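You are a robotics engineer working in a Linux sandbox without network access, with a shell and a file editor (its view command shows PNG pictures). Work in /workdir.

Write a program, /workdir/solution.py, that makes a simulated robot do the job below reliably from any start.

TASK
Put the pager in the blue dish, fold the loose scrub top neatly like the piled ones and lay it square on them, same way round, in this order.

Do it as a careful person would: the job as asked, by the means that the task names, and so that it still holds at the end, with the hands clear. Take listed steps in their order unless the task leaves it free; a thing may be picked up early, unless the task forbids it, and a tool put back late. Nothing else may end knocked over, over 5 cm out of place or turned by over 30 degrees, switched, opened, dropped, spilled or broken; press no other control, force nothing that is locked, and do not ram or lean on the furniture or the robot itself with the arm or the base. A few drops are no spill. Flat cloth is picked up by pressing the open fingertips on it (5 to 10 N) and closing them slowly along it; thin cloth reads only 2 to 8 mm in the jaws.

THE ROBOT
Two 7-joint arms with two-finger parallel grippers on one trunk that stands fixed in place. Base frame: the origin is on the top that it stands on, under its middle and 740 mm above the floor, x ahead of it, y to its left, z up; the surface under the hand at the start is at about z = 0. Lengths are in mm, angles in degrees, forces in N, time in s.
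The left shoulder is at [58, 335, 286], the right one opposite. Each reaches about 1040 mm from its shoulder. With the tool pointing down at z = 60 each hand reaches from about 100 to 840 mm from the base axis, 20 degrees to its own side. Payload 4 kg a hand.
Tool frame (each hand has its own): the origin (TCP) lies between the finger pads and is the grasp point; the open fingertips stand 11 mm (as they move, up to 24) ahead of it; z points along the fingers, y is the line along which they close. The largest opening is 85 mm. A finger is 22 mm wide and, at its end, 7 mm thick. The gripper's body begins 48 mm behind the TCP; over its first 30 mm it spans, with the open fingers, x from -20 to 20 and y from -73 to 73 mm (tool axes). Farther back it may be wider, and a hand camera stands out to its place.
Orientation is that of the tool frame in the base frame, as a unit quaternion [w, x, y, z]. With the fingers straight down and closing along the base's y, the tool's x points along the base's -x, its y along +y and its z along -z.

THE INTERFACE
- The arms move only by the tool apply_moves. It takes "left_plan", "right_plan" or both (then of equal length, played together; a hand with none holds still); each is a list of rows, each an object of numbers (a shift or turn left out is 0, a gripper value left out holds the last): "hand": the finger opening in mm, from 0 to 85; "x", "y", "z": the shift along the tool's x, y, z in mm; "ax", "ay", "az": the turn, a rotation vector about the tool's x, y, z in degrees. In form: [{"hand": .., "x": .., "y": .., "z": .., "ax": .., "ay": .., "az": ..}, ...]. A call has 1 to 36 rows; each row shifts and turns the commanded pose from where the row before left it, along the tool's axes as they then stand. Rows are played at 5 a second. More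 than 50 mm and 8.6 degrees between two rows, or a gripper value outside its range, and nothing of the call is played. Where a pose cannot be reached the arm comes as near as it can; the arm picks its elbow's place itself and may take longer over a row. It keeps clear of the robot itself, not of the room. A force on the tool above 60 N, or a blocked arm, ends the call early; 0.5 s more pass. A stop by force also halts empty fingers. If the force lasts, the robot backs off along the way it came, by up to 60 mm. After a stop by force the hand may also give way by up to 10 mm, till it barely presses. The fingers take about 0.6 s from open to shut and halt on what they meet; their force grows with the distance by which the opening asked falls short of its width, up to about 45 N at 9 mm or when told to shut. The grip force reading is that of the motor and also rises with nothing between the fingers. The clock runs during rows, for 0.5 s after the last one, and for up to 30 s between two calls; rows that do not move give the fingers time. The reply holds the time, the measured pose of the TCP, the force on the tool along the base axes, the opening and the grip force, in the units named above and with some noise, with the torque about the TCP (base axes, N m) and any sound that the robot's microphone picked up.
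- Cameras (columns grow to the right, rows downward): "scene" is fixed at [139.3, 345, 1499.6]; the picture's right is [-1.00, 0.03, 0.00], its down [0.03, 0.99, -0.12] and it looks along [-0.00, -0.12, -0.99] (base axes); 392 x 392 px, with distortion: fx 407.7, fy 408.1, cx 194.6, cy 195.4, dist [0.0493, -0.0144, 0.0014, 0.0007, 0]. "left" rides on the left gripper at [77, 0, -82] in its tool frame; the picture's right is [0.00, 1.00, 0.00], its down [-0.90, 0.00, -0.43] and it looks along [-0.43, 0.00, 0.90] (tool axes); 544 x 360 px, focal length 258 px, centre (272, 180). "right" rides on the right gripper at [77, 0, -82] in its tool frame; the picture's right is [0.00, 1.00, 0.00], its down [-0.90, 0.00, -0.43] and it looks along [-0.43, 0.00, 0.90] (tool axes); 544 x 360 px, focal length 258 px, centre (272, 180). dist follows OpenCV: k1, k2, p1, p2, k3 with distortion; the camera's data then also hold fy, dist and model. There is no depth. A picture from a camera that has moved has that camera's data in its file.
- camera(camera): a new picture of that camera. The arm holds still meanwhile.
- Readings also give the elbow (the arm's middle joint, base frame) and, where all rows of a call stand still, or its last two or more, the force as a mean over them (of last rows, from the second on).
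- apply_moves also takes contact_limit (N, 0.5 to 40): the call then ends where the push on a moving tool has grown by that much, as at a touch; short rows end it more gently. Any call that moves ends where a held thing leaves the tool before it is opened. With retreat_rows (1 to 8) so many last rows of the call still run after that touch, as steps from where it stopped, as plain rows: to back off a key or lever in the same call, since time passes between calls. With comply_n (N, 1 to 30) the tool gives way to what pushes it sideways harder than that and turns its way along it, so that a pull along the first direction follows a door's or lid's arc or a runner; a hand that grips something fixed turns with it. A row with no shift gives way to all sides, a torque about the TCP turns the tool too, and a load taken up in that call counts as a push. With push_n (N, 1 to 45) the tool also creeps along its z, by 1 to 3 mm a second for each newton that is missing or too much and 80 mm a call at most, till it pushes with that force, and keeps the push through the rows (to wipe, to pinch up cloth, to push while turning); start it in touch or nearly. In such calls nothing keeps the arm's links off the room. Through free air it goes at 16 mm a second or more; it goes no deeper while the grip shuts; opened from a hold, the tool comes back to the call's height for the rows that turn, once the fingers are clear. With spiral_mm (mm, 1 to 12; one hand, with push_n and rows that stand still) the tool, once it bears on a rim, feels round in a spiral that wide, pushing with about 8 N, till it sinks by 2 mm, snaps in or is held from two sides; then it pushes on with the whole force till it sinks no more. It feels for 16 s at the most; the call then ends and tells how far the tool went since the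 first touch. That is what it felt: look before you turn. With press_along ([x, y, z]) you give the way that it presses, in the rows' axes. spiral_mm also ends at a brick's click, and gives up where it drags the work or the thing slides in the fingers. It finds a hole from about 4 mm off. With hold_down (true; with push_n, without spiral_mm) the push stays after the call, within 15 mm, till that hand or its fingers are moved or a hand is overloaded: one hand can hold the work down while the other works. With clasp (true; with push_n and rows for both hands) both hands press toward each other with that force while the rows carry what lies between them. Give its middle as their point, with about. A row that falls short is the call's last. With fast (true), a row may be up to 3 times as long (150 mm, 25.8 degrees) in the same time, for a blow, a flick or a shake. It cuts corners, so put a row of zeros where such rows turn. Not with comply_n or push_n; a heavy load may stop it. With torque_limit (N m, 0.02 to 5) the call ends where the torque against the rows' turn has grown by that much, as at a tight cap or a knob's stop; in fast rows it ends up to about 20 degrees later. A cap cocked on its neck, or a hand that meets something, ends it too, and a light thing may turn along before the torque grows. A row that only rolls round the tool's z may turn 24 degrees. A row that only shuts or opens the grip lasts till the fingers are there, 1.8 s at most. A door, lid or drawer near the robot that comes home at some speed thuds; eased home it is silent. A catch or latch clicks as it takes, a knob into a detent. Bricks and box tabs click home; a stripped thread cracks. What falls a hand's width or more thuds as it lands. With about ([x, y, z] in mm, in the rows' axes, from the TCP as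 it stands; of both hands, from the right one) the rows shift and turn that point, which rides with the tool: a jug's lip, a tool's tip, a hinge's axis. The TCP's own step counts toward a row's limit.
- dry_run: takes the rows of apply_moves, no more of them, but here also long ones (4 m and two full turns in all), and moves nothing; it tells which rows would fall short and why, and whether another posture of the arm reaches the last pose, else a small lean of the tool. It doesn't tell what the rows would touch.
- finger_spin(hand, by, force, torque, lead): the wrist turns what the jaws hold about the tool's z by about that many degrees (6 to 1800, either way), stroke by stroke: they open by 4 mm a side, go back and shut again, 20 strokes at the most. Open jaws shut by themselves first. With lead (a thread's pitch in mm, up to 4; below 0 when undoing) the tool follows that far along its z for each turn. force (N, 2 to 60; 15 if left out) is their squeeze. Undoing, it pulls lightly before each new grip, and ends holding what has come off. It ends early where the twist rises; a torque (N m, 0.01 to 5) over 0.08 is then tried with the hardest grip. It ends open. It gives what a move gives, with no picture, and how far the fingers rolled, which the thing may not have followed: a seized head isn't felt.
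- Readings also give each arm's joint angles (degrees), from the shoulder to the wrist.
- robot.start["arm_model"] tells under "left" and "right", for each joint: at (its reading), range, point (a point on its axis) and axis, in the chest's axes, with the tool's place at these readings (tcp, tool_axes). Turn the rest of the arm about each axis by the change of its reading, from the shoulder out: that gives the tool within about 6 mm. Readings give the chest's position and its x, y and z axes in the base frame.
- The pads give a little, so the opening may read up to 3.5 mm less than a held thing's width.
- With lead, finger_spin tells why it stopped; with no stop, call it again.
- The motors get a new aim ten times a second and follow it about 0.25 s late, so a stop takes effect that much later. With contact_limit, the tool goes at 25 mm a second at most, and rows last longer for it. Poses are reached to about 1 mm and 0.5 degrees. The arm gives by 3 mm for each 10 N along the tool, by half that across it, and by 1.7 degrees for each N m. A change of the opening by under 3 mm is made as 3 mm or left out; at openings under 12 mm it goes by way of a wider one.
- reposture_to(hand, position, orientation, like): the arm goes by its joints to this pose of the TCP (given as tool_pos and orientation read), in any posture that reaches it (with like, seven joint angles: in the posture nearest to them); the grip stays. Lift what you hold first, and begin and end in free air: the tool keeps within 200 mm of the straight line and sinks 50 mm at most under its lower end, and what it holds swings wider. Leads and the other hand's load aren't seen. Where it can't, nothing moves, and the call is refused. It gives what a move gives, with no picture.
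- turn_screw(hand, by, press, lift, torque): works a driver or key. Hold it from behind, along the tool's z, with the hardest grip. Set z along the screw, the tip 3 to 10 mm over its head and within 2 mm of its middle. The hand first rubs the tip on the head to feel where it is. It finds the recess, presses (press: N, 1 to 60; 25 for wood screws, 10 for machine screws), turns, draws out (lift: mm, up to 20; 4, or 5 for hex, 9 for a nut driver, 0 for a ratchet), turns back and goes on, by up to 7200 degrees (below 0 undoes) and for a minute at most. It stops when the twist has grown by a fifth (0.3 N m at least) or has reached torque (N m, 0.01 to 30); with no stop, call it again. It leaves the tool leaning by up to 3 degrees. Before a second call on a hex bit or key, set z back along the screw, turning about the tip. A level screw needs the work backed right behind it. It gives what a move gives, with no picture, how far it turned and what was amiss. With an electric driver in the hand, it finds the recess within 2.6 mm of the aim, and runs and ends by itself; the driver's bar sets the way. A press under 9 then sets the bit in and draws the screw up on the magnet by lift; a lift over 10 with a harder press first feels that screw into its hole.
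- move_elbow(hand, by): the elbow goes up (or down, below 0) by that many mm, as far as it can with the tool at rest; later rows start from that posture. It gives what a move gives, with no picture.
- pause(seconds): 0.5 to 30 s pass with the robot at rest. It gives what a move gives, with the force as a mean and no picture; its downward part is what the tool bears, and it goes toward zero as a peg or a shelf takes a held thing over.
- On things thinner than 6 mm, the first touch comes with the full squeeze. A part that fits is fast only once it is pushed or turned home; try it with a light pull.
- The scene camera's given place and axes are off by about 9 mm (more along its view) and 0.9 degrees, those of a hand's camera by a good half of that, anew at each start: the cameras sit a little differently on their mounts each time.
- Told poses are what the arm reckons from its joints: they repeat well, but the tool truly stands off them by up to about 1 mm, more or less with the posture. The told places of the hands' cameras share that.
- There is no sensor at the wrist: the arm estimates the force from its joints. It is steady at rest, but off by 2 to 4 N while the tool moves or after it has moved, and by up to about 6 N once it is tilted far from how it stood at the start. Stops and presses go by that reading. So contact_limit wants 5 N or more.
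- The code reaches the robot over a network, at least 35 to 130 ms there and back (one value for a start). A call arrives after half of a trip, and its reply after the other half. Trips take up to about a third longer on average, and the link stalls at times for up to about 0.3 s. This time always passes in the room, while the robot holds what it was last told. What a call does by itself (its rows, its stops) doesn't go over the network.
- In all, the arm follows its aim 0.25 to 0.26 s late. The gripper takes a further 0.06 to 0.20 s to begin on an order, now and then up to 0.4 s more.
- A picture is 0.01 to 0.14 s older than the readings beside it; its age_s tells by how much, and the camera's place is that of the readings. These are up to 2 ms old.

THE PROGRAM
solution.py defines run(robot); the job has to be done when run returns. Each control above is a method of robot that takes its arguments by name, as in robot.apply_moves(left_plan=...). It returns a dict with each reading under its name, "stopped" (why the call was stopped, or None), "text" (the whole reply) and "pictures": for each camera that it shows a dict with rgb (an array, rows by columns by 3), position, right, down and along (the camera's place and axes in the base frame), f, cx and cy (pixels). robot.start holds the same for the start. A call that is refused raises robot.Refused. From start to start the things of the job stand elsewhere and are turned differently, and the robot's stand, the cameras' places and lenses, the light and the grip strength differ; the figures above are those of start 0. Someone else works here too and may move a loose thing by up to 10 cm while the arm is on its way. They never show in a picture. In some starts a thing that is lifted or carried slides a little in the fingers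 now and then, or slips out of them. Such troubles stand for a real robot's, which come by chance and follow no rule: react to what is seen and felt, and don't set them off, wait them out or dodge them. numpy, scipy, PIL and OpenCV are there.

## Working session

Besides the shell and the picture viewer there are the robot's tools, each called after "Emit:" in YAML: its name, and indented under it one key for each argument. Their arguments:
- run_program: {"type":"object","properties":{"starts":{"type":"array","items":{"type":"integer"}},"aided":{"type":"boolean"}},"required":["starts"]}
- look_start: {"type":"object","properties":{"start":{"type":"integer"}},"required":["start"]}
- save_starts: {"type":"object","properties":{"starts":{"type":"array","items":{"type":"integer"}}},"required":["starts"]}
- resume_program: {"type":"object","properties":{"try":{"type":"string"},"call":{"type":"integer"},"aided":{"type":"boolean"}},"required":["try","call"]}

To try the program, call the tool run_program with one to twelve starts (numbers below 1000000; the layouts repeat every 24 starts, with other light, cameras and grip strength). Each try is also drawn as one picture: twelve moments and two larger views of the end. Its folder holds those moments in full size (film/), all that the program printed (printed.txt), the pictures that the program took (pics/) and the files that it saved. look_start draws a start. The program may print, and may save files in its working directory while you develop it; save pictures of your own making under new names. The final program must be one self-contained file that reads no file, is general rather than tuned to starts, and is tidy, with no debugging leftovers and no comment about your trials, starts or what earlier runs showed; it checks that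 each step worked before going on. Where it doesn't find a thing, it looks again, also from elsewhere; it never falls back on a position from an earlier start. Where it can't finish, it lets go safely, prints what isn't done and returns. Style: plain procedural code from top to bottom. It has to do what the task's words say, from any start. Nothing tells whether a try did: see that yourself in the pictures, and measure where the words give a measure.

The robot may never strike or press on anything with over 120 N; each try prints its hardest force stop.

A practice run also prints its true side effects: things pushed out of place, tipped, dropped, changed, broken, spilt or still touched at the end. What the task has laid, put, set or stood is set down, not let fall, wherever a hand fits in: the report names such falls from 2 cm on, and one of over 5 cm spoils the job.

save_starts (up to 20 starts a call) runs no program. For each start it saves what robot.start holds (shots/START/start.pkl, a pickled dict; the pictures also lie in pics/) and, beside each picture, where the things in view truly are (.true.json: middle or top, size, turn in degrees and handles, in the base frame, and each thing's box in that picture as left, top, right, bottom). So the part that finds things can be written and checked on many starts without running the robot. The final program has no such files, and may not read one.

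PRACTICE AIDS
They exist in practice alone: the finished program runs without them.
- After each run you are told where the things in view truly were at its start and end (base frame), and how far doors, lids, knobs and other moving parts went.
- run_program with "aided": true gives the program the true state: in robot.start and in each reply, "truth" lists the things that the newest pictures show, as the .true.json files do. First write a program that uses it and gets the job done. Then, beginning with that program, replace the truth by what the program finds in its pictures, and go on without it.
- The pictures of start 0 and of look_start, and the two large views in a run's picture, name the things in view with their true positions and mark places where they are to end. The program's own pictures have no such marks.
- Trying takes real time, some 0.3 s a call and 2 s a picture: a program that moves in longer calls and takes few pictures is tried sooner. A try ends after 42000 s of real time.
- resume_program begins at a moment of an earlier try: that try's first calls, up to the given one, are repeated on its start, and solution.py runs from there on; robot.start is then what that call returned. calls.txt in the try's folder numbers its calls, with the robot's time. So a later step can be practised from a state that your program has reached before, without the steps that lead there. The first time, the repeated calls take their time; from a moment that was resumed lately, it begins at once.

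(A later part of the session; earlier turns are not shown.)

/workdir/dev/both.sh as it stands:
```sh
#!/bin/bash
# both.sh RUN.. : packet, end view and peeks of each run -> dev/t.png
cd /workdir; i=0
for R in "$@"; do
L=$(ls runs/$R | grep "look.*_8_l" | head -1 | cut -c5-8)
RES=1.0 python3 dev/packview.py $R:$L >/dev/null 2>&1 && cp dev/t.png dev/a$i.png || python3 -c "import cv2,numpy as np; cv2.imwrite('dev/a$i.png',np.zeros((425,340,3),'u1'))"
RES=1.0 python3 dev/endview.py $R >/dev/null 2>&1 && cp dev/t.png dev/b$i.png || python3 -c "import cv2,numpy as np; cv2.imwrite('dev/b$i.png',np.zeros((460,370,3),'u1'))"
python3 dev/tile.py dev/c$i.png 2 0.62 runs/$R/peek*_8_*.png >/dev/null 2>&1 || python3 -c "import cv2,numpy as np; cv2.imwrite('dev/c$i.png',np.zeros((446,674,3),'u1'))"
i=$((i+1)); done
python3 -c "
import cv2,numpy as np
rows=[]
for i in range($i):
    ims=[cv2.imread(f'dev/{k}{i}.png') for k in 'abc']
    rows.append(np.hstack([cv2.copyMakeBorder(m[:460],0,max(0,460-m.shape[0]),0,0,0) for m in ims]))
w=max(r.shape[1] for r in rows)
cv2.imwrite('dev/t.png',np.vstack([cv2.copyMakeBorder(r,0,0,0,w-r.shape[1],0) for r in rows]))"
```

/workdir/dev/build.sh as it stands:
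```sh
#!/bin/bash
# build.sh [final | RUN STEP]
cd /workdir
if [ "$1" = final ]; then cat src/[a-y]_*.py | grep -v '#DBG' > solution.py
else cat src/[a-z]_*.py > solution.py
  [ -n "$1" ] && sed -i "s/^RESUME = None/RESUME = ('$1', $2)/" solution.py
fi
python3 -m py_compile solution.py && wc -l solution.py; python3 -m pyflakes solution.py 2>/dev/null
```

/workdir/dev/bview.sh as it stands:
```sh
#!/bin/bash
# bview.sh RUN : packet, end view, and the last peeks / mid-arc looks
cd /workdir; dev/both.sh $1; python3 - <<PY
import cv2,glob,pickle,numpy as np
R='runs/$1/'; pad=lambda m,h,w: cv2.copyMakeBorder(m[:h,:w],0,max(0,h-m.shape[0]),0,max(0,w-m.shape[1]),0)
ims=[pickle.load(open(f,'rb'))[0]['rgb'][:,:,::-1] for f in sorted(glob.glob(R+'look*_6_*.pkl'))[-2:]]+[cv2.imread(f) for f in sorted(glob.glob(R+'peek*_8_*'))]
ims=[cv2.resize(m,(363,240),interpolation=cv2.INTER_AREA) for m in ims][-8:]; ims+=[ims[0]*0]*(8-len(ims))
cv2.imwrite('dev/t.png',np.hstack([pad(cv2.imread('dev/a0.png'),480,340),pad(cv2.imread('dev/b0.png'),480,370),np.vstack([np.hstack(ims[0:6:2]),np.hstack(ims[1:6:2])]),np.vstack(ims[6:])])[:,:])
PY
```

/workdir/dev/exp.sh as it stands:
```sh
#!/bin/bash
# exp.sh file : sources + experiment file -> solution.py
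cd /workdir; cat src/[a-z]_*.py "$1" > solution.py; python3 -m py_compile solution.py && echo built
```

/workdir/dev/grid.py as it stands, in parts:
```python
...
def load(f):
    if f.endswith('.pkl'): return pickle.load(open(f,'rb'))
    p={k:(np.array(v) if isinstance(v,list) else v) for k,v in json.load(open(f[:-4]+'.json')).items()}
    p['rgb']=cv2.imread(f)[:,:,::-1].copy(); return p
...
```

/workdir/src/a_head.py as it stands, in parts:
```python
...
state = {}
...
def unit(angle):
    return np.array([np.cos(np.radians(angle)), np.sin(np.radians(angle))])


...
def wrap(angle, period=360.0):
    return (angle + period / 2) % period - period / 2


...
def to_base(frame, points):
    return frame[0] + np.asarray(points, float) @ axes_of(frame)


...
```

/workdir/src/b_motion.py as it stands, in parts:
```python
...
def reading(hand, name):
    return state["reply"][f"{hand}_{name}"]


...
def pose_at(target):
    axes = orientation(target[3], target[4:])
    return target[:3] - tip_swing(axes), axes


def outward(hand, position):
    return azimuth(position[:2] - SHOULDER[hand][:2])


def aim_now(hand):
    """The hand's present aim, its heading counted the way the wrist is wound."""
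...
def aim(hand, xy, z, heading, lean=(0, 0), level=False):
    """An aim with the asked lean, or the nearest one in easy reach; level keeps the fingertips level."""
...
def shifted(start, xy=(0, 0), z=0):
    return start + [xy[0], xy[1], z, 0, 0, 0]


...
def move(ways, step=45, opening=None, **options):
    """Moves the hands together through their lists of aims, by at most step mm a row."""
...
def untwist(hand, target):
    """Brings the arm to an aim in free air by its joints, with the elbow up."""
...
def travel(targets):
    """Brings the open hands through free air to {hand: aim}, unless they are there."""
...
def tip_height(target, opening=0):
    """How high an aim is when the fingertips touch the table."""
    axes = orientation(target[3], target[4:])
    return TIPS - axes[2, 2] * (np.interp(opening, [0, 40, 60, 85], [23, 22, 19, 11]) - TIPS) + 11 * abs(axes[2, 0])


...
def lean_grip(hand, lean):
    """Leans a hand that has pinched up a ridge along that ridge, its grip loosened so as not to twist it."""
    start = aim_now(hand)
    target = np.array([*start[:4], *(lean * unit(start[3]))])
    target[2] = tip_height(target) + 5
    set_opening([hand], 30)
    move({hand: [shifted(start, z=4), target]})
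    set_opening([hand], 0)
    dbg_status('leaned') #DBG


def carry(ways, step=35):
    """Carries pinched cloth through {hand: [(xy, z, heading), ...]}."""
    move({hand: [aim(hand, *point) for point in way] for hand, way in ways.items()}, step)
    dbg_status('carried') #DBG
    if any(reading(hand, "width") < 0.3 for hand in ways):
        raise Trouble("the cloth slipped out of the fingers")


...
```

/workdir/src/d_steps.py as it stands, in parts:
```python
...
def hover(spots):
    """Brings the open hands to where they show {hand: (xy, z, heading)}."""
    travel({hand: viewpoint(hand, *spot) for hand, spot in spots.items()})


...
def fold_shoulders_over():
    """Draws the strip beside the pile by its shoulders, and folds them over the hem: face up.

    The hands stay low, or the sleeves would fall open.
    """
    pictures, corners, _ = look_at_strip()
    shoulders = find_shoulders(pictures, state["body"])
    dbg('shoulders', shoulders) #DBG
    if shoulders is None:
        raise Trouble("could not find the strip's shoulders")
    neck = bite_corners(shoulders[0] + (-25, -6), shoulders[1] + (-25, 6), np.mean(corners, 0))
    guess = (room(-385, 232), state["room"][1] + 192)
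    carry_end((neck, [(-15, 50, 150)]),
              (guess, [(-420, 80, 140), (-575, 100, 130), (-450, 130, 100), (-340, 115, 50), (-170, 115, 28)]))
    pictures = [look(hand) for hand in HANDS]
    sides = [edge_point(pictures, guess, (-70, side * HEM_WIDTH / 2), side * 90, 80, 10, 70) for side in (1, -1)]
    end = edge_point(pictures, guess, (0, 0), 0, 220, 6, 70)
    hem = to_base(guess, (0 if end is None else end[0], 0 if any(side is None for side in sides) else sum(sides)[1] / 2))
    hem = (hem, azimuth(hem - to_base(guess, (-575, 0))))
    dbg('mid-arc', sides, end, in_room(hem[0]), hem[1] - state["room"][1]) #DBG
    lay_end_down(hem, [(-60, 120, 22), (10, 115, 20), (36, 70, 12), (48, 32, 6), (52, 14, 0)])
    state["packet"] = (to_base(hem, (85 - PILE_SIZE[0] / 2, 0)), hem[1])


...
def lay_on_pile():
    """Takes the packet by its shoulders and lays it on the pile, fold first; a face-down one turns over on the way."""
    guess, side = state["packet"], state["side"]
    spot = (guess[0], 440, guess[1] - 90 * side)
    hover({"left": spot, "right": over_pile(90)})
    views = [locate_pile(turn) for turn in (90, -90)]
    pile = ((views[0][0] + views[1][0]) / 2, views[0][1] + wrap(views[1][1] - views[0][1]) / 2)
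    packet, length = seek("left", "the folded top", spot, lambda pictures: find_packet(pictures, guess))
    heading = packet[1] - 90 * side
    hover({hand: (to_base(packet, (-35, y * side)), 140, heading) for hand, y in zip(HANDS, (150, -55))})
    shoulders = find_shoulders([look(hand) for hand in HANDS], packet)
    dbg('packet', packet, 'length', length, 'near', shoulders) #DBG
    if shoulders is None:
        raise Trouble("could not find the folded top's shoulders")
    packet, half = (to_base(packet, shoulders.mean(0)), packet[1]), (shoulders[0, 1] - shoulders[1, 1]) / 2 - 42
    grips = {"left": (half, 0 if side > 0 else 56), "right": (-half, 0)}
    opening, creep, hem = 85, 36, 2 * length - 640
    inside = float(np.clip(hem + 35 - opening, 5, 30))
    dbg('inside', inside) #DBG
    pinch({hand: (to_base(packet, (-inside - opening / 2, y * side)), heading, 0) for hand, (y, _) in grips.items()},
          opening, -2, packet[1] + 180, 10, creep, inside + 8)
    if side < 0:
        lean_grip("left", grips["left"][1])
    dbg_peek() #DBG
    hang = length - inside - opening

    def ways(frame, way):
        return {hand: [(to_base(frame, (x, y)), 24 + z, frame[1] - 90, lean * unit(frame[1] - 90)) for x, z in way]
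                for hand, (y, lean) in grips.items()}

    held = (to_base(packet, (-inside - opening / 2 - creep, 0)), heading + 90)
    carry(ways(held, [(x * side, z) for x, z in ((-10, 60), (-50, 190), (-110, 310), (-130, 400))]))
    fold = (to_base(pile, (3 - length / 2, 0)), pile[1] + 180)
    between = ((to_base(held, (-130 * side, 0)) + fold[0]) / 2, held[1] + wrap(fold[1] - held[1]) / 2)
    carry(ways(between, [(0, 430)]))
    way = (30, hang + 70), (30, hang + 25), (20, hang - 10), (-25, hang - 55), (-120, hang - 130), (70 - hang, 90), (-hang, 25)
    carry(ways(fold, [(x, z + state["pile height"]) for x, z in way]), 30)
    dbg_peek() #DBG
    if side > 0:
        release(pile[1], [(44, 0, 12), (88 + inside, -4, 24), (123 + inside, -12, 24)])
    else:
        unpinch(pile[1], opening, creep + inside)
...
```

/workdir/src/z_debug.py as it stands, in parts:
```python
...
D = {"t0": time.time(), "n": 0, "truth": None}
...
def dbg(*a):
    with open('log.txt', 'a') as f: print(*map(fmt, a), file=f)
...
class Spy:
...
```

Emit:
resume_program:
  try: "046_start64"
  call: 63
  aided: true

```text
start 64: the program ran to its end; ended at 273 s after 46 calls; force stops 0; side effects: none; picture: runs/049_start64/film.png
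truly, at the start (base frame, mm): pager middle [467.0, -474.0, 10.0], turned 148.0 degrees; dish top [76.0, 154.0, 4.0], turned 146.0 degrees; teal scrub top middle [306.0, -88.0, 7.0], its own corners (two of the hem, then the upper outer ends) [[390.0, 183.0, 2.0], [561.0, -282.0, 2.0], [565.0, -262.0, 5.0], [228.0, -79.0, 9.0]], the middle of its top edge [397.0, 83.0, 6.0], 49% lying open; folded teal scrub top middle [765.0, -453.0, 49.0], turned 144.0 degrees; folded teal scrub top middle [759.0, -459.0, 29.0], turned 145.0 degrees; folded teal scrub top middle [762.0, -469.0, 9.0], turned 142.0 degrees
truly, at the end (base frame, mm): pager middle [77.0, 151.0, 14.0], turned -33.0 degrees; teal scrub top middle [803.0, -409.0, 72.0], its own corners (two of the hem, then the upper outer ends) [[808.0, -552.0, 73.0], [695.0, -455.0, 74.0], [738.0, -501.0, 61.0], [839.0, -452.0, 64.0]], the middle of its top edge [715.0, -525.0, 61.0], 27% lying open; folded teal scrub top middle [765.0, -453.0, 49.0], turned 144.0 degrees; folded teal scrub top middle [759.0, -459.0, 29.0], turned 145.0 degrees; folded teal scrub top middle [762.0, -469.0, 9.0], turned 142.0 degrees
The pager is in the dish and the folded top lies on the pile.
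```

```bash
cd /workdir; cut -c1-220 runs/049_start64/log.txt | tail -32; dev/bview.sh 049_start64
```

```text
== 8 laying it on the pile calls 19 t=203/426
   TRUE H- (493 -239 11) H+ (417 -143 12) T+ (485 -207 16) T- (554 -161 11) neck (385 -249 2) top 41
   CORNERS ((-148 -146 12) (200 -151 5) (193 125 5) (-146 135 19)) neck (208 -2) H ((120 60) (114 -61)) 0.31
pile [ 770.3 -454.4] 234.4
pile [ 756.8 -453.8] 234.3
  packet L 383 W 287 281 [[  -9.5  140.5]
 [   4.5 -141.5]]
packet ([ 389.8 -239.4] -139.8) length 358.6 near [[  -7.5  140.5]
 [  10.5 -145.5]]
inside 27.23
  pinch t=227/544  |l [400, -99, 31] w11.1 F[-2, -2, 7] j3=-8 |r [530, -250, 31] w11.1 F[-1, 0, 8] j3=-11
  leaned t=234/719  |l [394, -80, 29] w10.7 F[1, -2, 15] j3=20 |r [530, -250, 31] w11.1 F[-1, 1, 8] j3=-11
   TRUE H- (515 -222 24) H+ (440 -128 25) T+ (500 -196 31) T- (559 -158 12) neck (447 -186 4) top 58
   CORNERS ((-151 -144 14) (103 -149 11) (111 123 20) (-150 139 19)) neck (119 -9) H ((92 62) (87 -57)) 0.23
   SHORT left 12.1 1.4 [502.  -9. 424. -50.  36. -43.] (37.9 1.9 12.4 111.3 124.3 -24.7 -113.2)
  carried t=239/826  |l [496, 2, 404] w10.5 F[0, -2, 0] j3=12 |r [632, -164, 420] w11.1 F[-1, 3, -1] j3=-4
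  carried t=242/883  |l [630, -119, 446] w10.5 F[2, -1, 1] j3=27 |r [781, -270, 450] w10.7 F[0, 2, 1] j3=-9
   SHORT left 82.2 3.7 [ 641. -452.  107.  -36.   48.  -37.] (73.2 83.9 84.7 40.1 93.4 -34.8 -175)
   SHORT right 71.3 4.9 [ 805. -570.  107.  -36.   14.   -4.] (-15.1 64.1 -4.1 30.6 4.5 65.9 -22.9)
  carried t=248/1021  |l [662, -394, 154] w10.5 F[1, -1, 1] j3=85 |r [830, -524, 153] w10.7 F[0, 2, 0] j3=-4
   TRUE H- (812 -503 135) H+ (720 -427 143) T+ (796 -478 128) T- (845 -439 64) neck (739 -486 126) top 182
   SHORT left 53.9 0.5 [ 639. -456.  163.  -36.   46.  -34.] (74.1 84.7 86.8 40.3 91.7 -35 -175.7)
   SHORT right 47 0.2 [ 800. -578.  154.  -36.   19.   -5.] (-16.5 62.4 -4.4 34.3 4.4 63.8 -21.8)
   TRUE H- (803 -513 130) H+ (698 -454 81) T+ (784 -489 117) T- (844 -441 64) neck (728 -500 123) top 180
   SHORT left 64.9 0.2 [ 669. -411.  248.  -36.   46.  -34.] (74.1 83.7 89 40.1 91 -37.2 -176.2)
   SHORT right 44 0.2 [ 827. -539.  240.  -36.   19.   -5.] (-16.3 61.9 -4.3 27.9 4.2 70.7 -21.4)
== 9 checking that it lies square calls 43 t=252/1086
   untwist left [384. -12. 300.  -9.   0.   0.] (89.4 49.4 96.3 80.3 129.7 -100.9 -173.6)
   -> (45.9 23 -0.7 78.8 0.2 78.3 -37.4)
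   TRUE H- (808 -552 73) H+ (695 -455 74) T+ (738 -501 61) T- (839 -452 64) neck (715 -525 61) top 121
   CORNERS ((-212 154 47) (-222 -130 54) (64 -152 80) (100 118 78)) neck (85 1) H ((53 93) (40 -55)) 0.27
lettering [-7.8  4.8] 9.12 overhang [26.4 30. ]
```

View /workdir/dev/t.png

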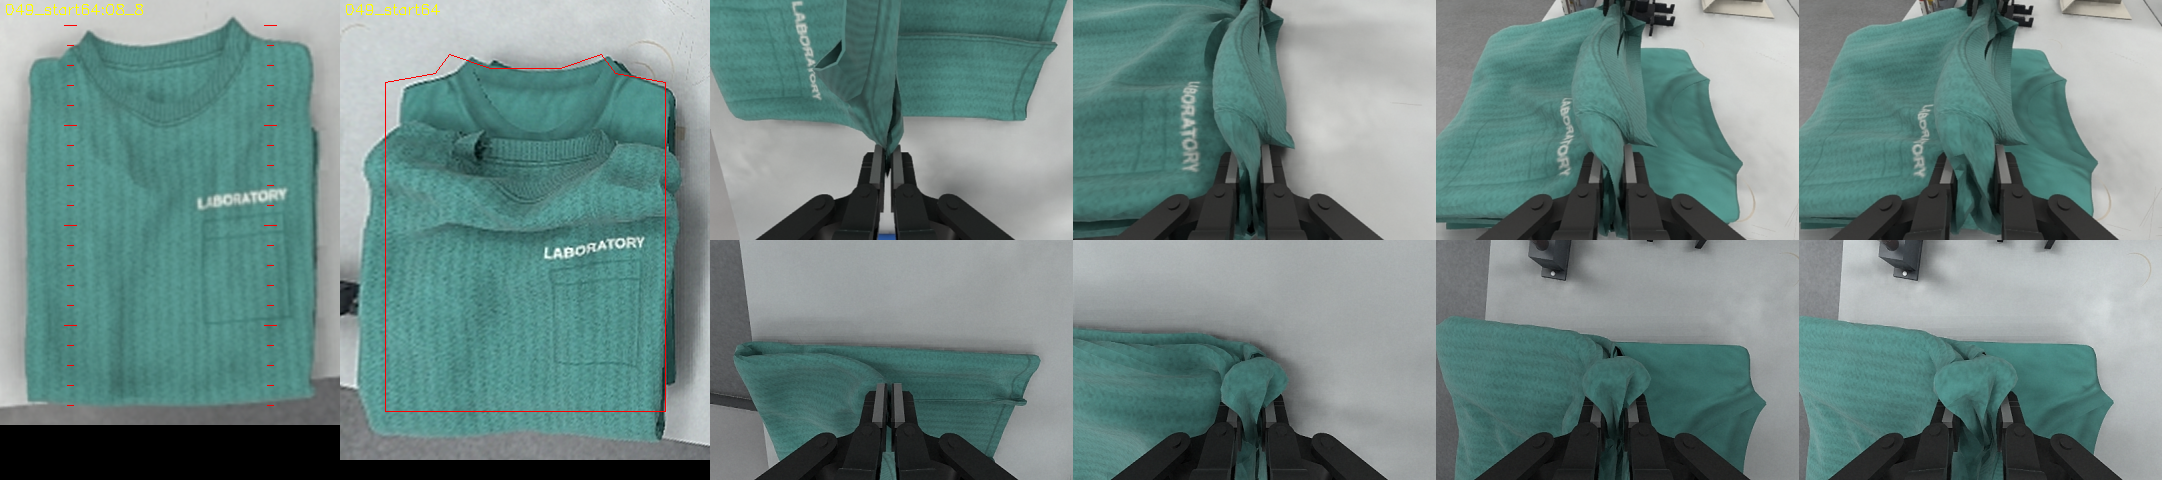

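```bash
cd /workdir
cat > dev/x_ik.py <<'EOF'

def run(robot):
    state.update(pickle.load(open('/workdir/runs/049_start64/state8.pk', 'rb')))
    state["robot"] = Spy(robot); state["reply"] = robot.start; D['step'] = 6
    travel({"left": aim("left", (380, 300), 400, 0), "right": aim("right", (330, -560), 400, 0)})
    J = lambda: '(%s)' % ' '.join('%d' % round(reading("left", "joint angles")[k]) for k in (2, 4, 5, 6))
    UP = 30
    for name, dturn, dpile, j3 in [('asis', 0, 0, 0), ('out', 0, 0, 0), ('out', 8, 6, 0), ('out', -8, -4, 0), ('up', 0, 0, 0), ('up', 8, 6, 0), ('up', -8, -4, 0),
                               ('asis', 0, 0, -1), ('asis', 0, 0, 1), ('out', 0, 0, -1), ('out', 0, 0, 1)]:
        pile = (np.array([763.5, -454.1]), 234.3 + dpile)
        packet, length = (np.array([389.8, -239.4]), -139.8 + dturn), 350
        half, inside, opening, creep = 101, 17, 85, 36
        heading = packet[1] + 90
        held = (to_base(packet, (-inside - opening / 2 - creep, 0)), heading + 90)
        spot = to_base(held, (0, half)) 
        spot = to_base(packet, (-inside - opening / 2 - creep, -half))
        untwist("left", aim("left", spot, 200, heading))
        if j3:
            t = aim("left", spot, 200, heading); position, axes = pose_at(t); x, y, z, w = Rotation.from_matrix(axes).as_quat().tolist()
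            q = list(reading("left", "joint angles")); q[2] = 60 * j3; q[0] -= 40 * j3; q[4] -= 30 * j3
            try: state["reply"] = state["robot"].reposture_to(hand="left", position=position.tolist(), orientation=[w, x, y, z], like=q)
            except robot.Refused as e: dbg('refused')
        log = [name, dturn, dpile, j3]
        move({"left": [aim("left", spot, 30 + UP, heading)]}); log.append(J())
        lean = 56
        def A(frame, x, z):
            xy = to_base(frame, (x, half))
            way = frame[1] - 90 if name == 'asis' else outward("left", xy)
            return aim("left", xy, 24 + z + UP, frame[1] - 90, lean * unit(way))
        held = (to_base(packet, (-inside - opening / 2 - creep, 0)), packet[1] + 180)
        move({"left": [A(held, 0, 5)]}); log.append(J())
        shift = 0 if name == 'up' else 1
        move({"left": [A(held, -x * shift, z) for x, z in ((-10, 60), (-50, 190), (-110, 310), (-130, 400))]}, 35); log.append(J())
        hang = length - inside - opening
        fold = (to_base(pile, (3 - length / 2, 0)), pile[1] + 180)
        between = ((to_base(held, (130, 0)) + fold[0]) / 2, held[1] + wrap(fold[1] - held[1]) / 2)
        move({"left": [A(between, 0, 430)]}, 35); log.append(J())
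        way = (30, hang + 70), (30, hang + 25), (20, hang - 10), (-25, hang - 55), (-120, hang - 130), (70 - hang, 90), (-hang, 25)
        move({"left": [A(fold, x, z + 59 - UP) for x, z in way]}, 30); log.append(J())
        move({"left": [shifted(aim_now("left"), 60 * unit(pile[1]))]}, 10); log.append(J())
        dbg(*log)
        move({"left": [shifted(aim_now("left"), (-60, 60), 120)]})
        untwist("left", aim("left", (480, -60), 300, -50))
EOF
dev/exp.sh dev/x_ik.py
```

```text
built
```

Emit:
run_program:
  starts: [64]

```text
start 64: the program ran to its end; ended at 322 s after 104 calls; force stops 0; side effects: none; picture: runs/050_start64/film.png
truly, at the start (base frame, mm): pager middle [467.0, -474.0, 10.0], turned 148.0 degrees; dish top [76.0, 154.0, 4.0], turned 146.0 degrees; teal scrub top middle [306.0, -88.0, 7.0], its own corners (two of the hem, then the upper outer ends) [[390.0, 183.0, 2.0], [561.0, -282.0, 2.0], [565.0, -262.0, 5.0], [228.0, -79.0, 9.0]], the middle of its top edge [397.0, 83.0, 6.0], 49% lying open; folded teal scrub top middle [765.0, -453.0, 49.0], turned 144.0 degrees; folded teal scrub top middle [759.0, -459.0, 29.0], turned 145.0 degrees; folded teal scrub top middle [762.0, -469.0, 9.0], turned 142.0 degrees
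truly, at the end (base frame, mm): pager middle [467.0, -474.0, 10.0], turned 148.0 degrees; dish top [76.0, 154.0, 4.0], turned 146.0 degrees; teal scrub top middle [306.0, -88.0, 7.0], its own corners (two of the hem, then the upper outer ends) [[390.0, 183.0, 2.0], [561.0, -282.0, 2.0], [565.0, -262.0, 5.0], [228.0, -79.0, 9.0]], the middle of its top edge [397.0, 83.0, 6.0], 49% lying open
```

```bash
cd /workdir; grep -v "untwist\|   ->" runs/050_start64/log.txt | cut -c1-200
```

```text
   SHORT left 86.1 4.6 [ 637. -457.  108.  -36.   49.  -37.] (73.6 83.6 83.9 40 95.6 -34 -176)
   SHORT left 58.1 0 [ 638. -456.  167.  -36.   46.  -34.] (73.8 84.2 85.8 39.9 94.2 -34.8 -176.4)
asis 0 0 0 (-1 1 50 -2) (5 -2 -68 -5) (-18 135 -26 -125) (15 157 -32 -158) (84 96 -34 -176) (86 94 -35 -176)
out 0 0 0 (0 0 50 -2) (0 0 -69 -2) (0 -2 18 13) (0 -1 28 6) (4 -9 14 -13) (13 -8 22 -24)
   SHORT left 496.4 16.7 [ 638. -470.  108.  -30.   35.  -47.] (175.3 -41.7 94.4 78.1 78.8 51.2 -50.7)
   SHORT left 60 0.2 [ 597. -190.  478.  -35.   43.  -36.] (175.3 -41.7 94.4 78 78.7 51.2 -50.6)
out 8 6 0 (1 -1 48 -11) (-2 0 -71 -10) (50 43 24 -36) (108 62 41 -45) (94 79 51 -51) (94 79 51 -51)
out -8 -4 0 (5 -4 52 11) (-6 -1 -66 12) (-12 -2 18 23) (-7 6 31 6) (0 0 12 -14) (8 -1 17 -22)
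up 0 0 0 (0 0 50 -2) (0 0 -69 -2) (-19 -8 18 5) (-11 8 30 -2) (-1 4 14 -21) (5 3 22 -28)
up 8 6 0 (2 -2 48 -10) (-2 0 -72 -10) (-6 -5 18 -7) (4 -4 28 -1) (6 -13 10 -17) (19 -12 25 -32)
up -8 -4 0 (4 -4 52 10) (-6 -1 -65 13) (-8 -4 18 11) (5 -6 30 14) (5 -14 12 -4) (15 -14 17 -15)
   SHORT left 103.4 5.4 [ 637. -457.  108.  -36.   49.  -37.] (72.6 83.4 87.4 39.6 92.8 -37.3 -176)
   SHORT left 58.7 0 [ 648. -444.  176.  -35.   46.  -33.] (72.7 83.5 87.5 39.6 92.9 -37.3 -176.2)
asis 0 0 -1 (-11 10 50 -10) (11 0 -68 -11) (-8 137 -27 -127) (21 150 -32 -154) (87 93 -37 -176) (88 93 -37 -176)
asis 0 0 1 (18 -17 51 11) (-13 -7 -69 11) (-98 35 23 -15) (-57 47 37 -26) (-9 80 25 -83) (-18 70 34 -62)
out 0 0 -1 (-11 10 50 -10) (7 3 -69 -8) (-42 -10 18 21) (-28 26 31 -14) (-11 24 14 -33) (-9 23 22 -35)
out 0 0 1 (19 -18 51 12) (-20 -6 -70 16) (-8 -3 18 14) (-5 4 29 1) (1 -2 13 -17) (8 -3 21 -26)
```

```bash
cd /workdir
cat > dev/x_ik.py <<'EOF'

def run(robot):
    state.update(pickle.load(open('/workdir/runs/049_start64/state8.pk', 'rb')))
    state["robot"] = Spy(robot); state["reply"] = robot.start; D['step'] = 6
    travel({"left": aim("left", (380, 300), 400, 0), "right": aim("right", (330, -560), 400, 0)})
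    J = lambda: '(%s)' % ' '.join('%d' % round(reading("left", "joint angles")[k]) for k in (2, 4, 5, 6))
    UP = 12; rng = np.random.default_rng(1)
    for k in range(20):
        hanglean = (56, 42)[k % 2]
        dturn, dpile = rng.uniform(-8, 8), rng.uniform(-4, 7)
        pile = (np.array([763.5, -454.1]) + rng.uniform(-25, 8, 2), 234.3 + dpile)
        packet, length = (np.array([389.8, -239.4]) + rng.uniform(-25, 25, 2), -139.8 + dturn), 350
        half, inside, opening, creep = 101, 17, 85, 36
        heading = packet[1] + 90
        spot = to_base(packet, (-inside - opening / 2 - creep, -half))
        untwist("left", aim("left", to_base(packet, (-170, 0)), 440, heading))
        log = [hanglean, round(dturn), round(dpile)]
        move({"left": [aim("left", to_base(packet, (-35, -150)), 140, heading), aim("left", spot, 30 + UP, heading)]}); log.append(J())
        def A(frame, x, z, lean):
            xy = to_base(frame, (x, half))
            return aim("left", xy, 24 + z + UP, frame[1] - 90, lean * unit(outward("left", xy)))
        held = (to_base(packet, (-inside - opening / 2 - creep, 0)), packet[1] + 180)
        move({"left": [A(held, 0, 5, 56)]}); log.append(J())
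        move({"left": [A(held, 0, 200, 56), A(held, 0, 400, hanglean)]}, 35); log.append(J())
        hang = length - inside - opening
        fold = (to_base(pile, (3 - length / 2, 0)), pile[1] + 180)
        between = ((held[0] + fold[0]) / 2, held[1] + wrap(fold[1] - held[1]) / 2)
        move({"left": [A(between, 0, 430, hanglean)]}, 35); log.append(J())
        way = (30, hang + 70), (30, hang + 25), (20, hang - 10), (-25, hang - 55), (-120, hang - 130), (70 - hang, 90), (-hang, 25)
        move({"left": [A(fold, x, z + 59 - UP, hanglean) for x, z in way]}, 30); log.append(J())
        move({"left": [shifted(aim_now("left"), 55 * unit(pile[1]))]}, 10); log.append(J())
        dbg(*log)
        move({"left": [shifted(aim_now("left"), (-60, 60), 120)]})
EOF
dev/exp.sh dev/x_ik.py
```

```text
built
```

Emit:
run_program:
  starts: [64]
  aided: true

```text
start 64: the program ran to its end; ended at 572 s after 161 calls; force stops 0; side effects: none; picture: runs/051_start64/film.png
truly, at the start (base frame, mm): pager middle [467.0, -474.0, 10.0], turned 148.0 degrees; dish top [76.0, 154.0, 4.0], turned 146.0 degrees; teal scrub top middle [306.0, -88.0, 7.0], its own corners (two of the hem, then the upper outer ends) [[390.0, 183.0, 2.0], [561.0, -282.0, 2.0], [565.0, -262.0, 5.0], [228.0, -79.0, 9.0]], the middle of its top edge [397.0, 83.0, 6.0], 49% lying open; folded teal scrub top middle [765.0, -453.0, 49.0], turned 144.0 degrees; folded teal scrub top middle [759.0, -459.0, 29.0], turned 145.0 degrees; folded teal scrub top middle [762.0, -469.0, 9.0], turned 142.0 degrees
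truly, at the end (base frame, mm): pager middle [467.0, -474.0, 10.0], turned 148.0 degrees; teal scrub top middle [306.0, -88.0, 7.0], its own corners (two of the hem, then the upper outer ends) [[390.0, 183.0, 2.0], [561.0, -282.0, 2.0], [565.0, -262.0, 5.0], [228.0, -79.0, 9.0]], the middle of its top edge [397.0, 83.0, 6.0], 49% lying open; folded teal scrub top middle [765.0, -453.0, 49.0], turned 144.0 degrees; folded teal scrub top middle [759.0, -459.0, 29.0], turned 145.0 degrees; folded teal scrub top middle [762.0, -469.0, 9.0], turned 142.0 degrees
```

```bash
cd /workdir; grep -v "untwist\|   ->" runs/051_start64/log.txt | cut -c1-160
```

```text
56 0 6 (7 -7 48 3) (-11 -3 -72 8) (-16 -9 14 5) (-13 11 24 -14) (-2 5 12 -29) (3 4 22 -35)
42 5 1 (8 -9 47 0) (-14 -3 -72 6) (18 -2 40 -5) (22 -17 57 4) (7 -31 9 4) (26 -30 18 -16)
56 -3 5 (12 -13 48 9) (-13 -3 -72 11) (-2 1 14 -2) (3 -6 25 1) (7 -14 9 -16) (19 -14 20 -29)
42 -5 -1 (14 -15 48 17) (-15 -4 -74 19) (14 -1 39 6) (16 -12 56 9) (16 -24 11 -6) (29 -23 20 -21)
56 7 4 (4 -4 43 -7) (-4 -4 -58 -6) (35 36 18 -44) (29 -26 26 13) (15 -44 10 7) (36 -40 21 -20)
42 0 -3 (11 -11 46 8) (-15 -4 -74 14) (8 0 39 -1) (11 -8 54 6) (12 -17 18 -8) (20 -16 25 -18)
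56 -7 2 (12 -13 49 18) (-14 -4 -71 21) (-13 -6 14 14) (-2 1 25 1) (1 -7 9 -16) (11 -7 18 -26)
42 1 -1 (12 -12 47 7) (-17 -4 -75 13) (18 0 40 -2) (19 -14 55 7) (12 -25 12 -3) (25 -24 20 -17)
56 -6 5 (12 -12 46 14) (-17 -4 -74 20) (-38 -22 15 25) (-26 25 26 -19) (-12 21 12 -34) (-12 20 23 -34)
42 -5 -3 (17 -17 52 18) (-15 -4 -67 19) (20 -5 39 10) (20 -16 58 12) (18 -26 19 -4) (27 -24 26 -16)
56 -4 -4 (15 -15 52 14) (-14 -4 -66 16) (13 0 14 3) (17 -19 28 18) (12 -30 12 6) (23 -30 17 -6)
42 -5 3 (14 -15 49 13) (-16 -4 -72 17) (18 -1 40 3) (26 -20 55 11) (15 -36 18 2) (27 -33 25 -15)
56 6 1 (10 -10 45 0) (-15 -4 -69 6) (12 8 14 -15) (18 -20 26 10) (11 -30 7 0) (30 -31 16 -18)
42 5 6 (10 -10 50 -1) (-11 -3 -69 3) (15 -3 40 -5) (16 -13 55 -1) (12 -22 5 -13) (33 -22 20 -35)
56 5 -3 (10 -10 47 -1) (-15 -4 -73 5) (-18 -8 15 -2) (-6 6 26 -7) (0 2 11 -17) (7 1 18 -25)
42 3 -2 (7 -7 46 -1) (-12 -3 -74 4) (4 -1 40 -6) (9 -8 54 1) (2 -15 11 -5) (13 -15 18 -17)
56 -6 3 (16 -16 51 18) (-14 -3 -68 20) (13 1 14 4) (14 -15 26 12) (12 -28 14 -4) (25 -27 23 -20)
42 6 3 (11 -11 49 -2) (-12 -3 -70 2) (21 -2 39 -8) (24 -18 56 3) (8 -33 9 4) (27 -32 18 -17)
56 8 -1 (7 -7 44 -6) (-14 -4 -64 0) (27 24 16 -34) (45 -43 30 27) (28 -63 17 19) (43 -56 23 -4)
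42 3 -3 (14 -14 49 5) (-15 -4 -71 9) (20 -1 40 -4) (25 -20 56 9) (20 -34 17 1) (30 -32 24 -13)
```

```bash
cd /workdir; python3 - <<'EOF'
p='src/d_steps.py'; s=open(p).read()
s=s.replace("""(36, 70, 12), (48, 32, 6), (52, 14, 0)]""","""(26, 70, 12), (36, 32, 6), (40, 14, 0)]""").replace("(10, 115, 20)","(0, 115, 20)")
s=s.replace("""    grips = {"left": (half, 0 if side > 0 else 56), "right": (-half, 0)}
""","""    grips = {"left": (half, 0 if side > 0 else 42), "right": (-half, 0)}
""")
s=s.replace("""lean_grip("left", grips["left"][1])""","""lean_grip("left", 56)""")
s=s.replace("""        return {hand: [(to_base(frame, (x, y)), 24 + z, frame[1] - 90, lean * unit(frame[1] - 90)) for x, z in way]
                for hand, (y, lean) in grips.items()}
""","""        return {hand: [(xy, 24 + z, frame[1] - 90, lean * unit(outward(hand, xy)))
                       for xy, z in [(to_base(frame, (x, y)), z) for x, z in way]] for hand, (y, lean) in grips.items()}
""")
s=s.replace("""    carry(ways(held, [(x * side, z) for x, z in ((-10, 60), (-50, 190), (-110, 310), (-130, 400))]))
""","""    lift = [(-10, 60), (-50, 190), (-110, 310), (-130, 400)] if side > 0 else [(0, 400)]
    carry(ways(held, lift))
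""")
s=s.replace("(to_base(held, (-130 * side, 0)) + fold[0]) / 2","(to_base(held, (lift[-1][0], 0)) + fold[0]) / 2")
s=s.replace("""    heading = packet[1] - 90 * side
    hover(""","""    heading = packet[1] - 90 * side
    untwist("left", aim_now("left"))
    hover(""")
open(p,'w').write(s)
p='src/b_motion.py'; s=open(p).read()
s=s.replace("lean * unit(start[3]))])\n    target[2] = tip_height(target) + 5","lean * unit(outward(hand, start)))])\n    target[2] = tip_height(target) + 7")
open(p,'w').write(s)
EOF
dev/build.sh 046_start64 6; python3 dev/mock.py B 16 2>&1 | tail -2 | cut -c1-200;  python3 dev/mock.py 2>&1 | tail -2 | cut -c1-200; dev/build.sh 046_start64 6
```

```text
1252 solution.py
                      ~~~~~~~^^^^^^^^^^^^^^^
AttributeError: 'Mock' object has no attribute 'reposture_to'
                      ~~~~~~~^^^^^^^^^^^^^^^
AttributeError: 'Mock' object has no attribute 'reposture_to'
1252 solution.py
```

Emit:
resume_program:
  try: "046_start64"
  call: 63
  aided: true

```text
start 64: the program ran to its end; ended at 258 s after 46 calls; force stops 0; side effects: none; picture: runs/052_start64/film.png
truly, at the start (base frame, mm): pager middle [467.0, -474.0, 10.0], turned 148.0 degrees; dish top [76.0, 154.0, 4.0], turned 146.0 degrees; teal scrub top middle [306.0, -88.0, 7.0], its own corners (two of the hem, then the upper outer ends) [[390.0, 183.0, 2.0], [561.0, -282.0, 2.0], [565.0, -262.0, 5.0], [228.0, -79.0, 9.0]], the middle of its top edge [397.0, 83.0, 6.0], 49% lying open; folded teal scrub top middle [765.0, -453.0, 49.0], turned 144.0 degrees; folded teal scrub top middle [759.0, -459.0, 29.0], turned 145.0 degrees; folded teal scrub top middle [762.0, -469.0, 9.0], turned 142.0 degrees
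truly, at the end (base frame, mm): pager middle [77.0, 151.0, 14.0], turned -33.0 degrees; dish top [76.0, 154.0, 4.0], turned 146.0 degrees; teal scrub top middle [782.0, -438.0, 74.0], its own corners (two of the hem, then the upper outer ends) [[767.0, -562.0, 71.0], [681.0, -477.0, 65.0], [769.0, -452.0, 69.0], [807.0, -461.0, 67.0]], the middle of its top edge [704.0, -545.0, 60.0], 28% lying open; folded teal scrub top middle [765.0, -453.0, 49.0], turned 144.0 degrees; folded teal scrub top middle [759.0, -459.0, 29.0], turned 145.0 degrees; folded teal scrub top middle [762.0, -469.0, 9.0], turned 142.0 degrees
Stopped: the top does not lie square on the pile. Not done: checking that it lies square.
```

```bash
cd /workdir; cut -c1-200 runs/052_start64/log.txt | tail -26; dev/bview.sh 052_start64
```

```text
   CORNERS ((-154 -146 20) (192 -136 15) (177 120 4) (-153 134 27)) neck (194 4) H ((116 59) (108 -58)) 0.3
pile [ 770.4 -454.3] 234.4
pile [ 756.6 -453.9] 234.3
  packet L 377 W 288 285 [[  -7.5  140.5]
 [   6.5 -137.5]]
   untwist left [515. -86. 441. -49.  10.  -9.] (38.6 37.2 -12.6 31 9 99.3 3.3)
   -> (46.4 36.5 13.1 31.6 -9.1 99.3 9.5)
packet ([ 397.7 -233.9] -139.5) length 354.5 near [[  -5.5  142.5]
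 [   9.5 -142.5]]
inside 18.95
  pinch t=227/477  |l [403, -101, 32] w8.0 F[0, -3, 8] j3=13 |r [533, -252, 33] w8.4 F[-2, 0, 10] j3=-10
  leaned t=234/645  |l [396, -84, 29] w8.4 F[0, -2, 12] j3=6 |r [533, -252, 33] w8.4 F[-2, 1, 9] j3=-10
   TRUE H- (514 -220 19) H+ (436 -133 20) T+ (510 -199 19) T- (548 -142 12) neck (454 -196 11) top 58
   CORNERS ((-155 -145 22) (99 -148 9) (104 133 19) (-155 137 27)) neck (121 2) H ((91 60) (93 -56)) 0.24
   SHORT left 8 0.4 [405. -95. 424. -49.  26. -33.] (35.1 3.7 -16.2 98.2 1.2 36.7 -2.1)
  carried t=237/725  |l [398, -86, 411] w8.0 F[0, -1, 1] j3=-16 |r [536, -248, 419] w8.0 F[0, 1, 0] j3=-10
  carried t=240/782  |l [583, -166, 448] w8.0 F[1, 0, 0] j3=-15 |r [733, -309, 452] w8.0 F[1, 1, -1] j3=-8
  carried t=247/938  |l [629, -442, 97] w8.0 F[2, -1, 3] j3=-9 |r [796, -576, 107] w7.6 F[0, 1, 1] j3=-10
   TRUE H- (774 -550 82) H+ (683 -476 63) T+ (772 -449 68) T- (808 -461 65) neck (713 -533 71) top 127
   TRUE H- (767 -562 71) H+ (681 -476 64) T+ (769 -452 69) T- (807 -461 67) neck (704 -545 60) top 105
   SHORT left 21 1.3 [ 607. -500.  190.  -35.   31.  -45.] (56.1 76.5 -5.3 15.5 7.7 31.9 -23.6)
== 9 checking that it lies square calls 44 t=251/1024
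   SHORT left 9.7 1.2 [384. -12. 300.  -9.  -0.   0.] (43.9 24.2 -4.3 78.8 2.1 78.3 -39.2)
   TRUE H- (767 -562 71) H+ (681 -477 65) T+ (769 -452 69) T- (807 -461 67) neck (704 -545 60) top 106
   CORNERS ((-175 157 73) (-179 -130 79) (141 -134 64) (131 134 88)) neck (108 4) H ((85 65) (66 -53)) 0.28
lettering [35.   7.9] 7.724 overhang [ 2.3 34.2]
```

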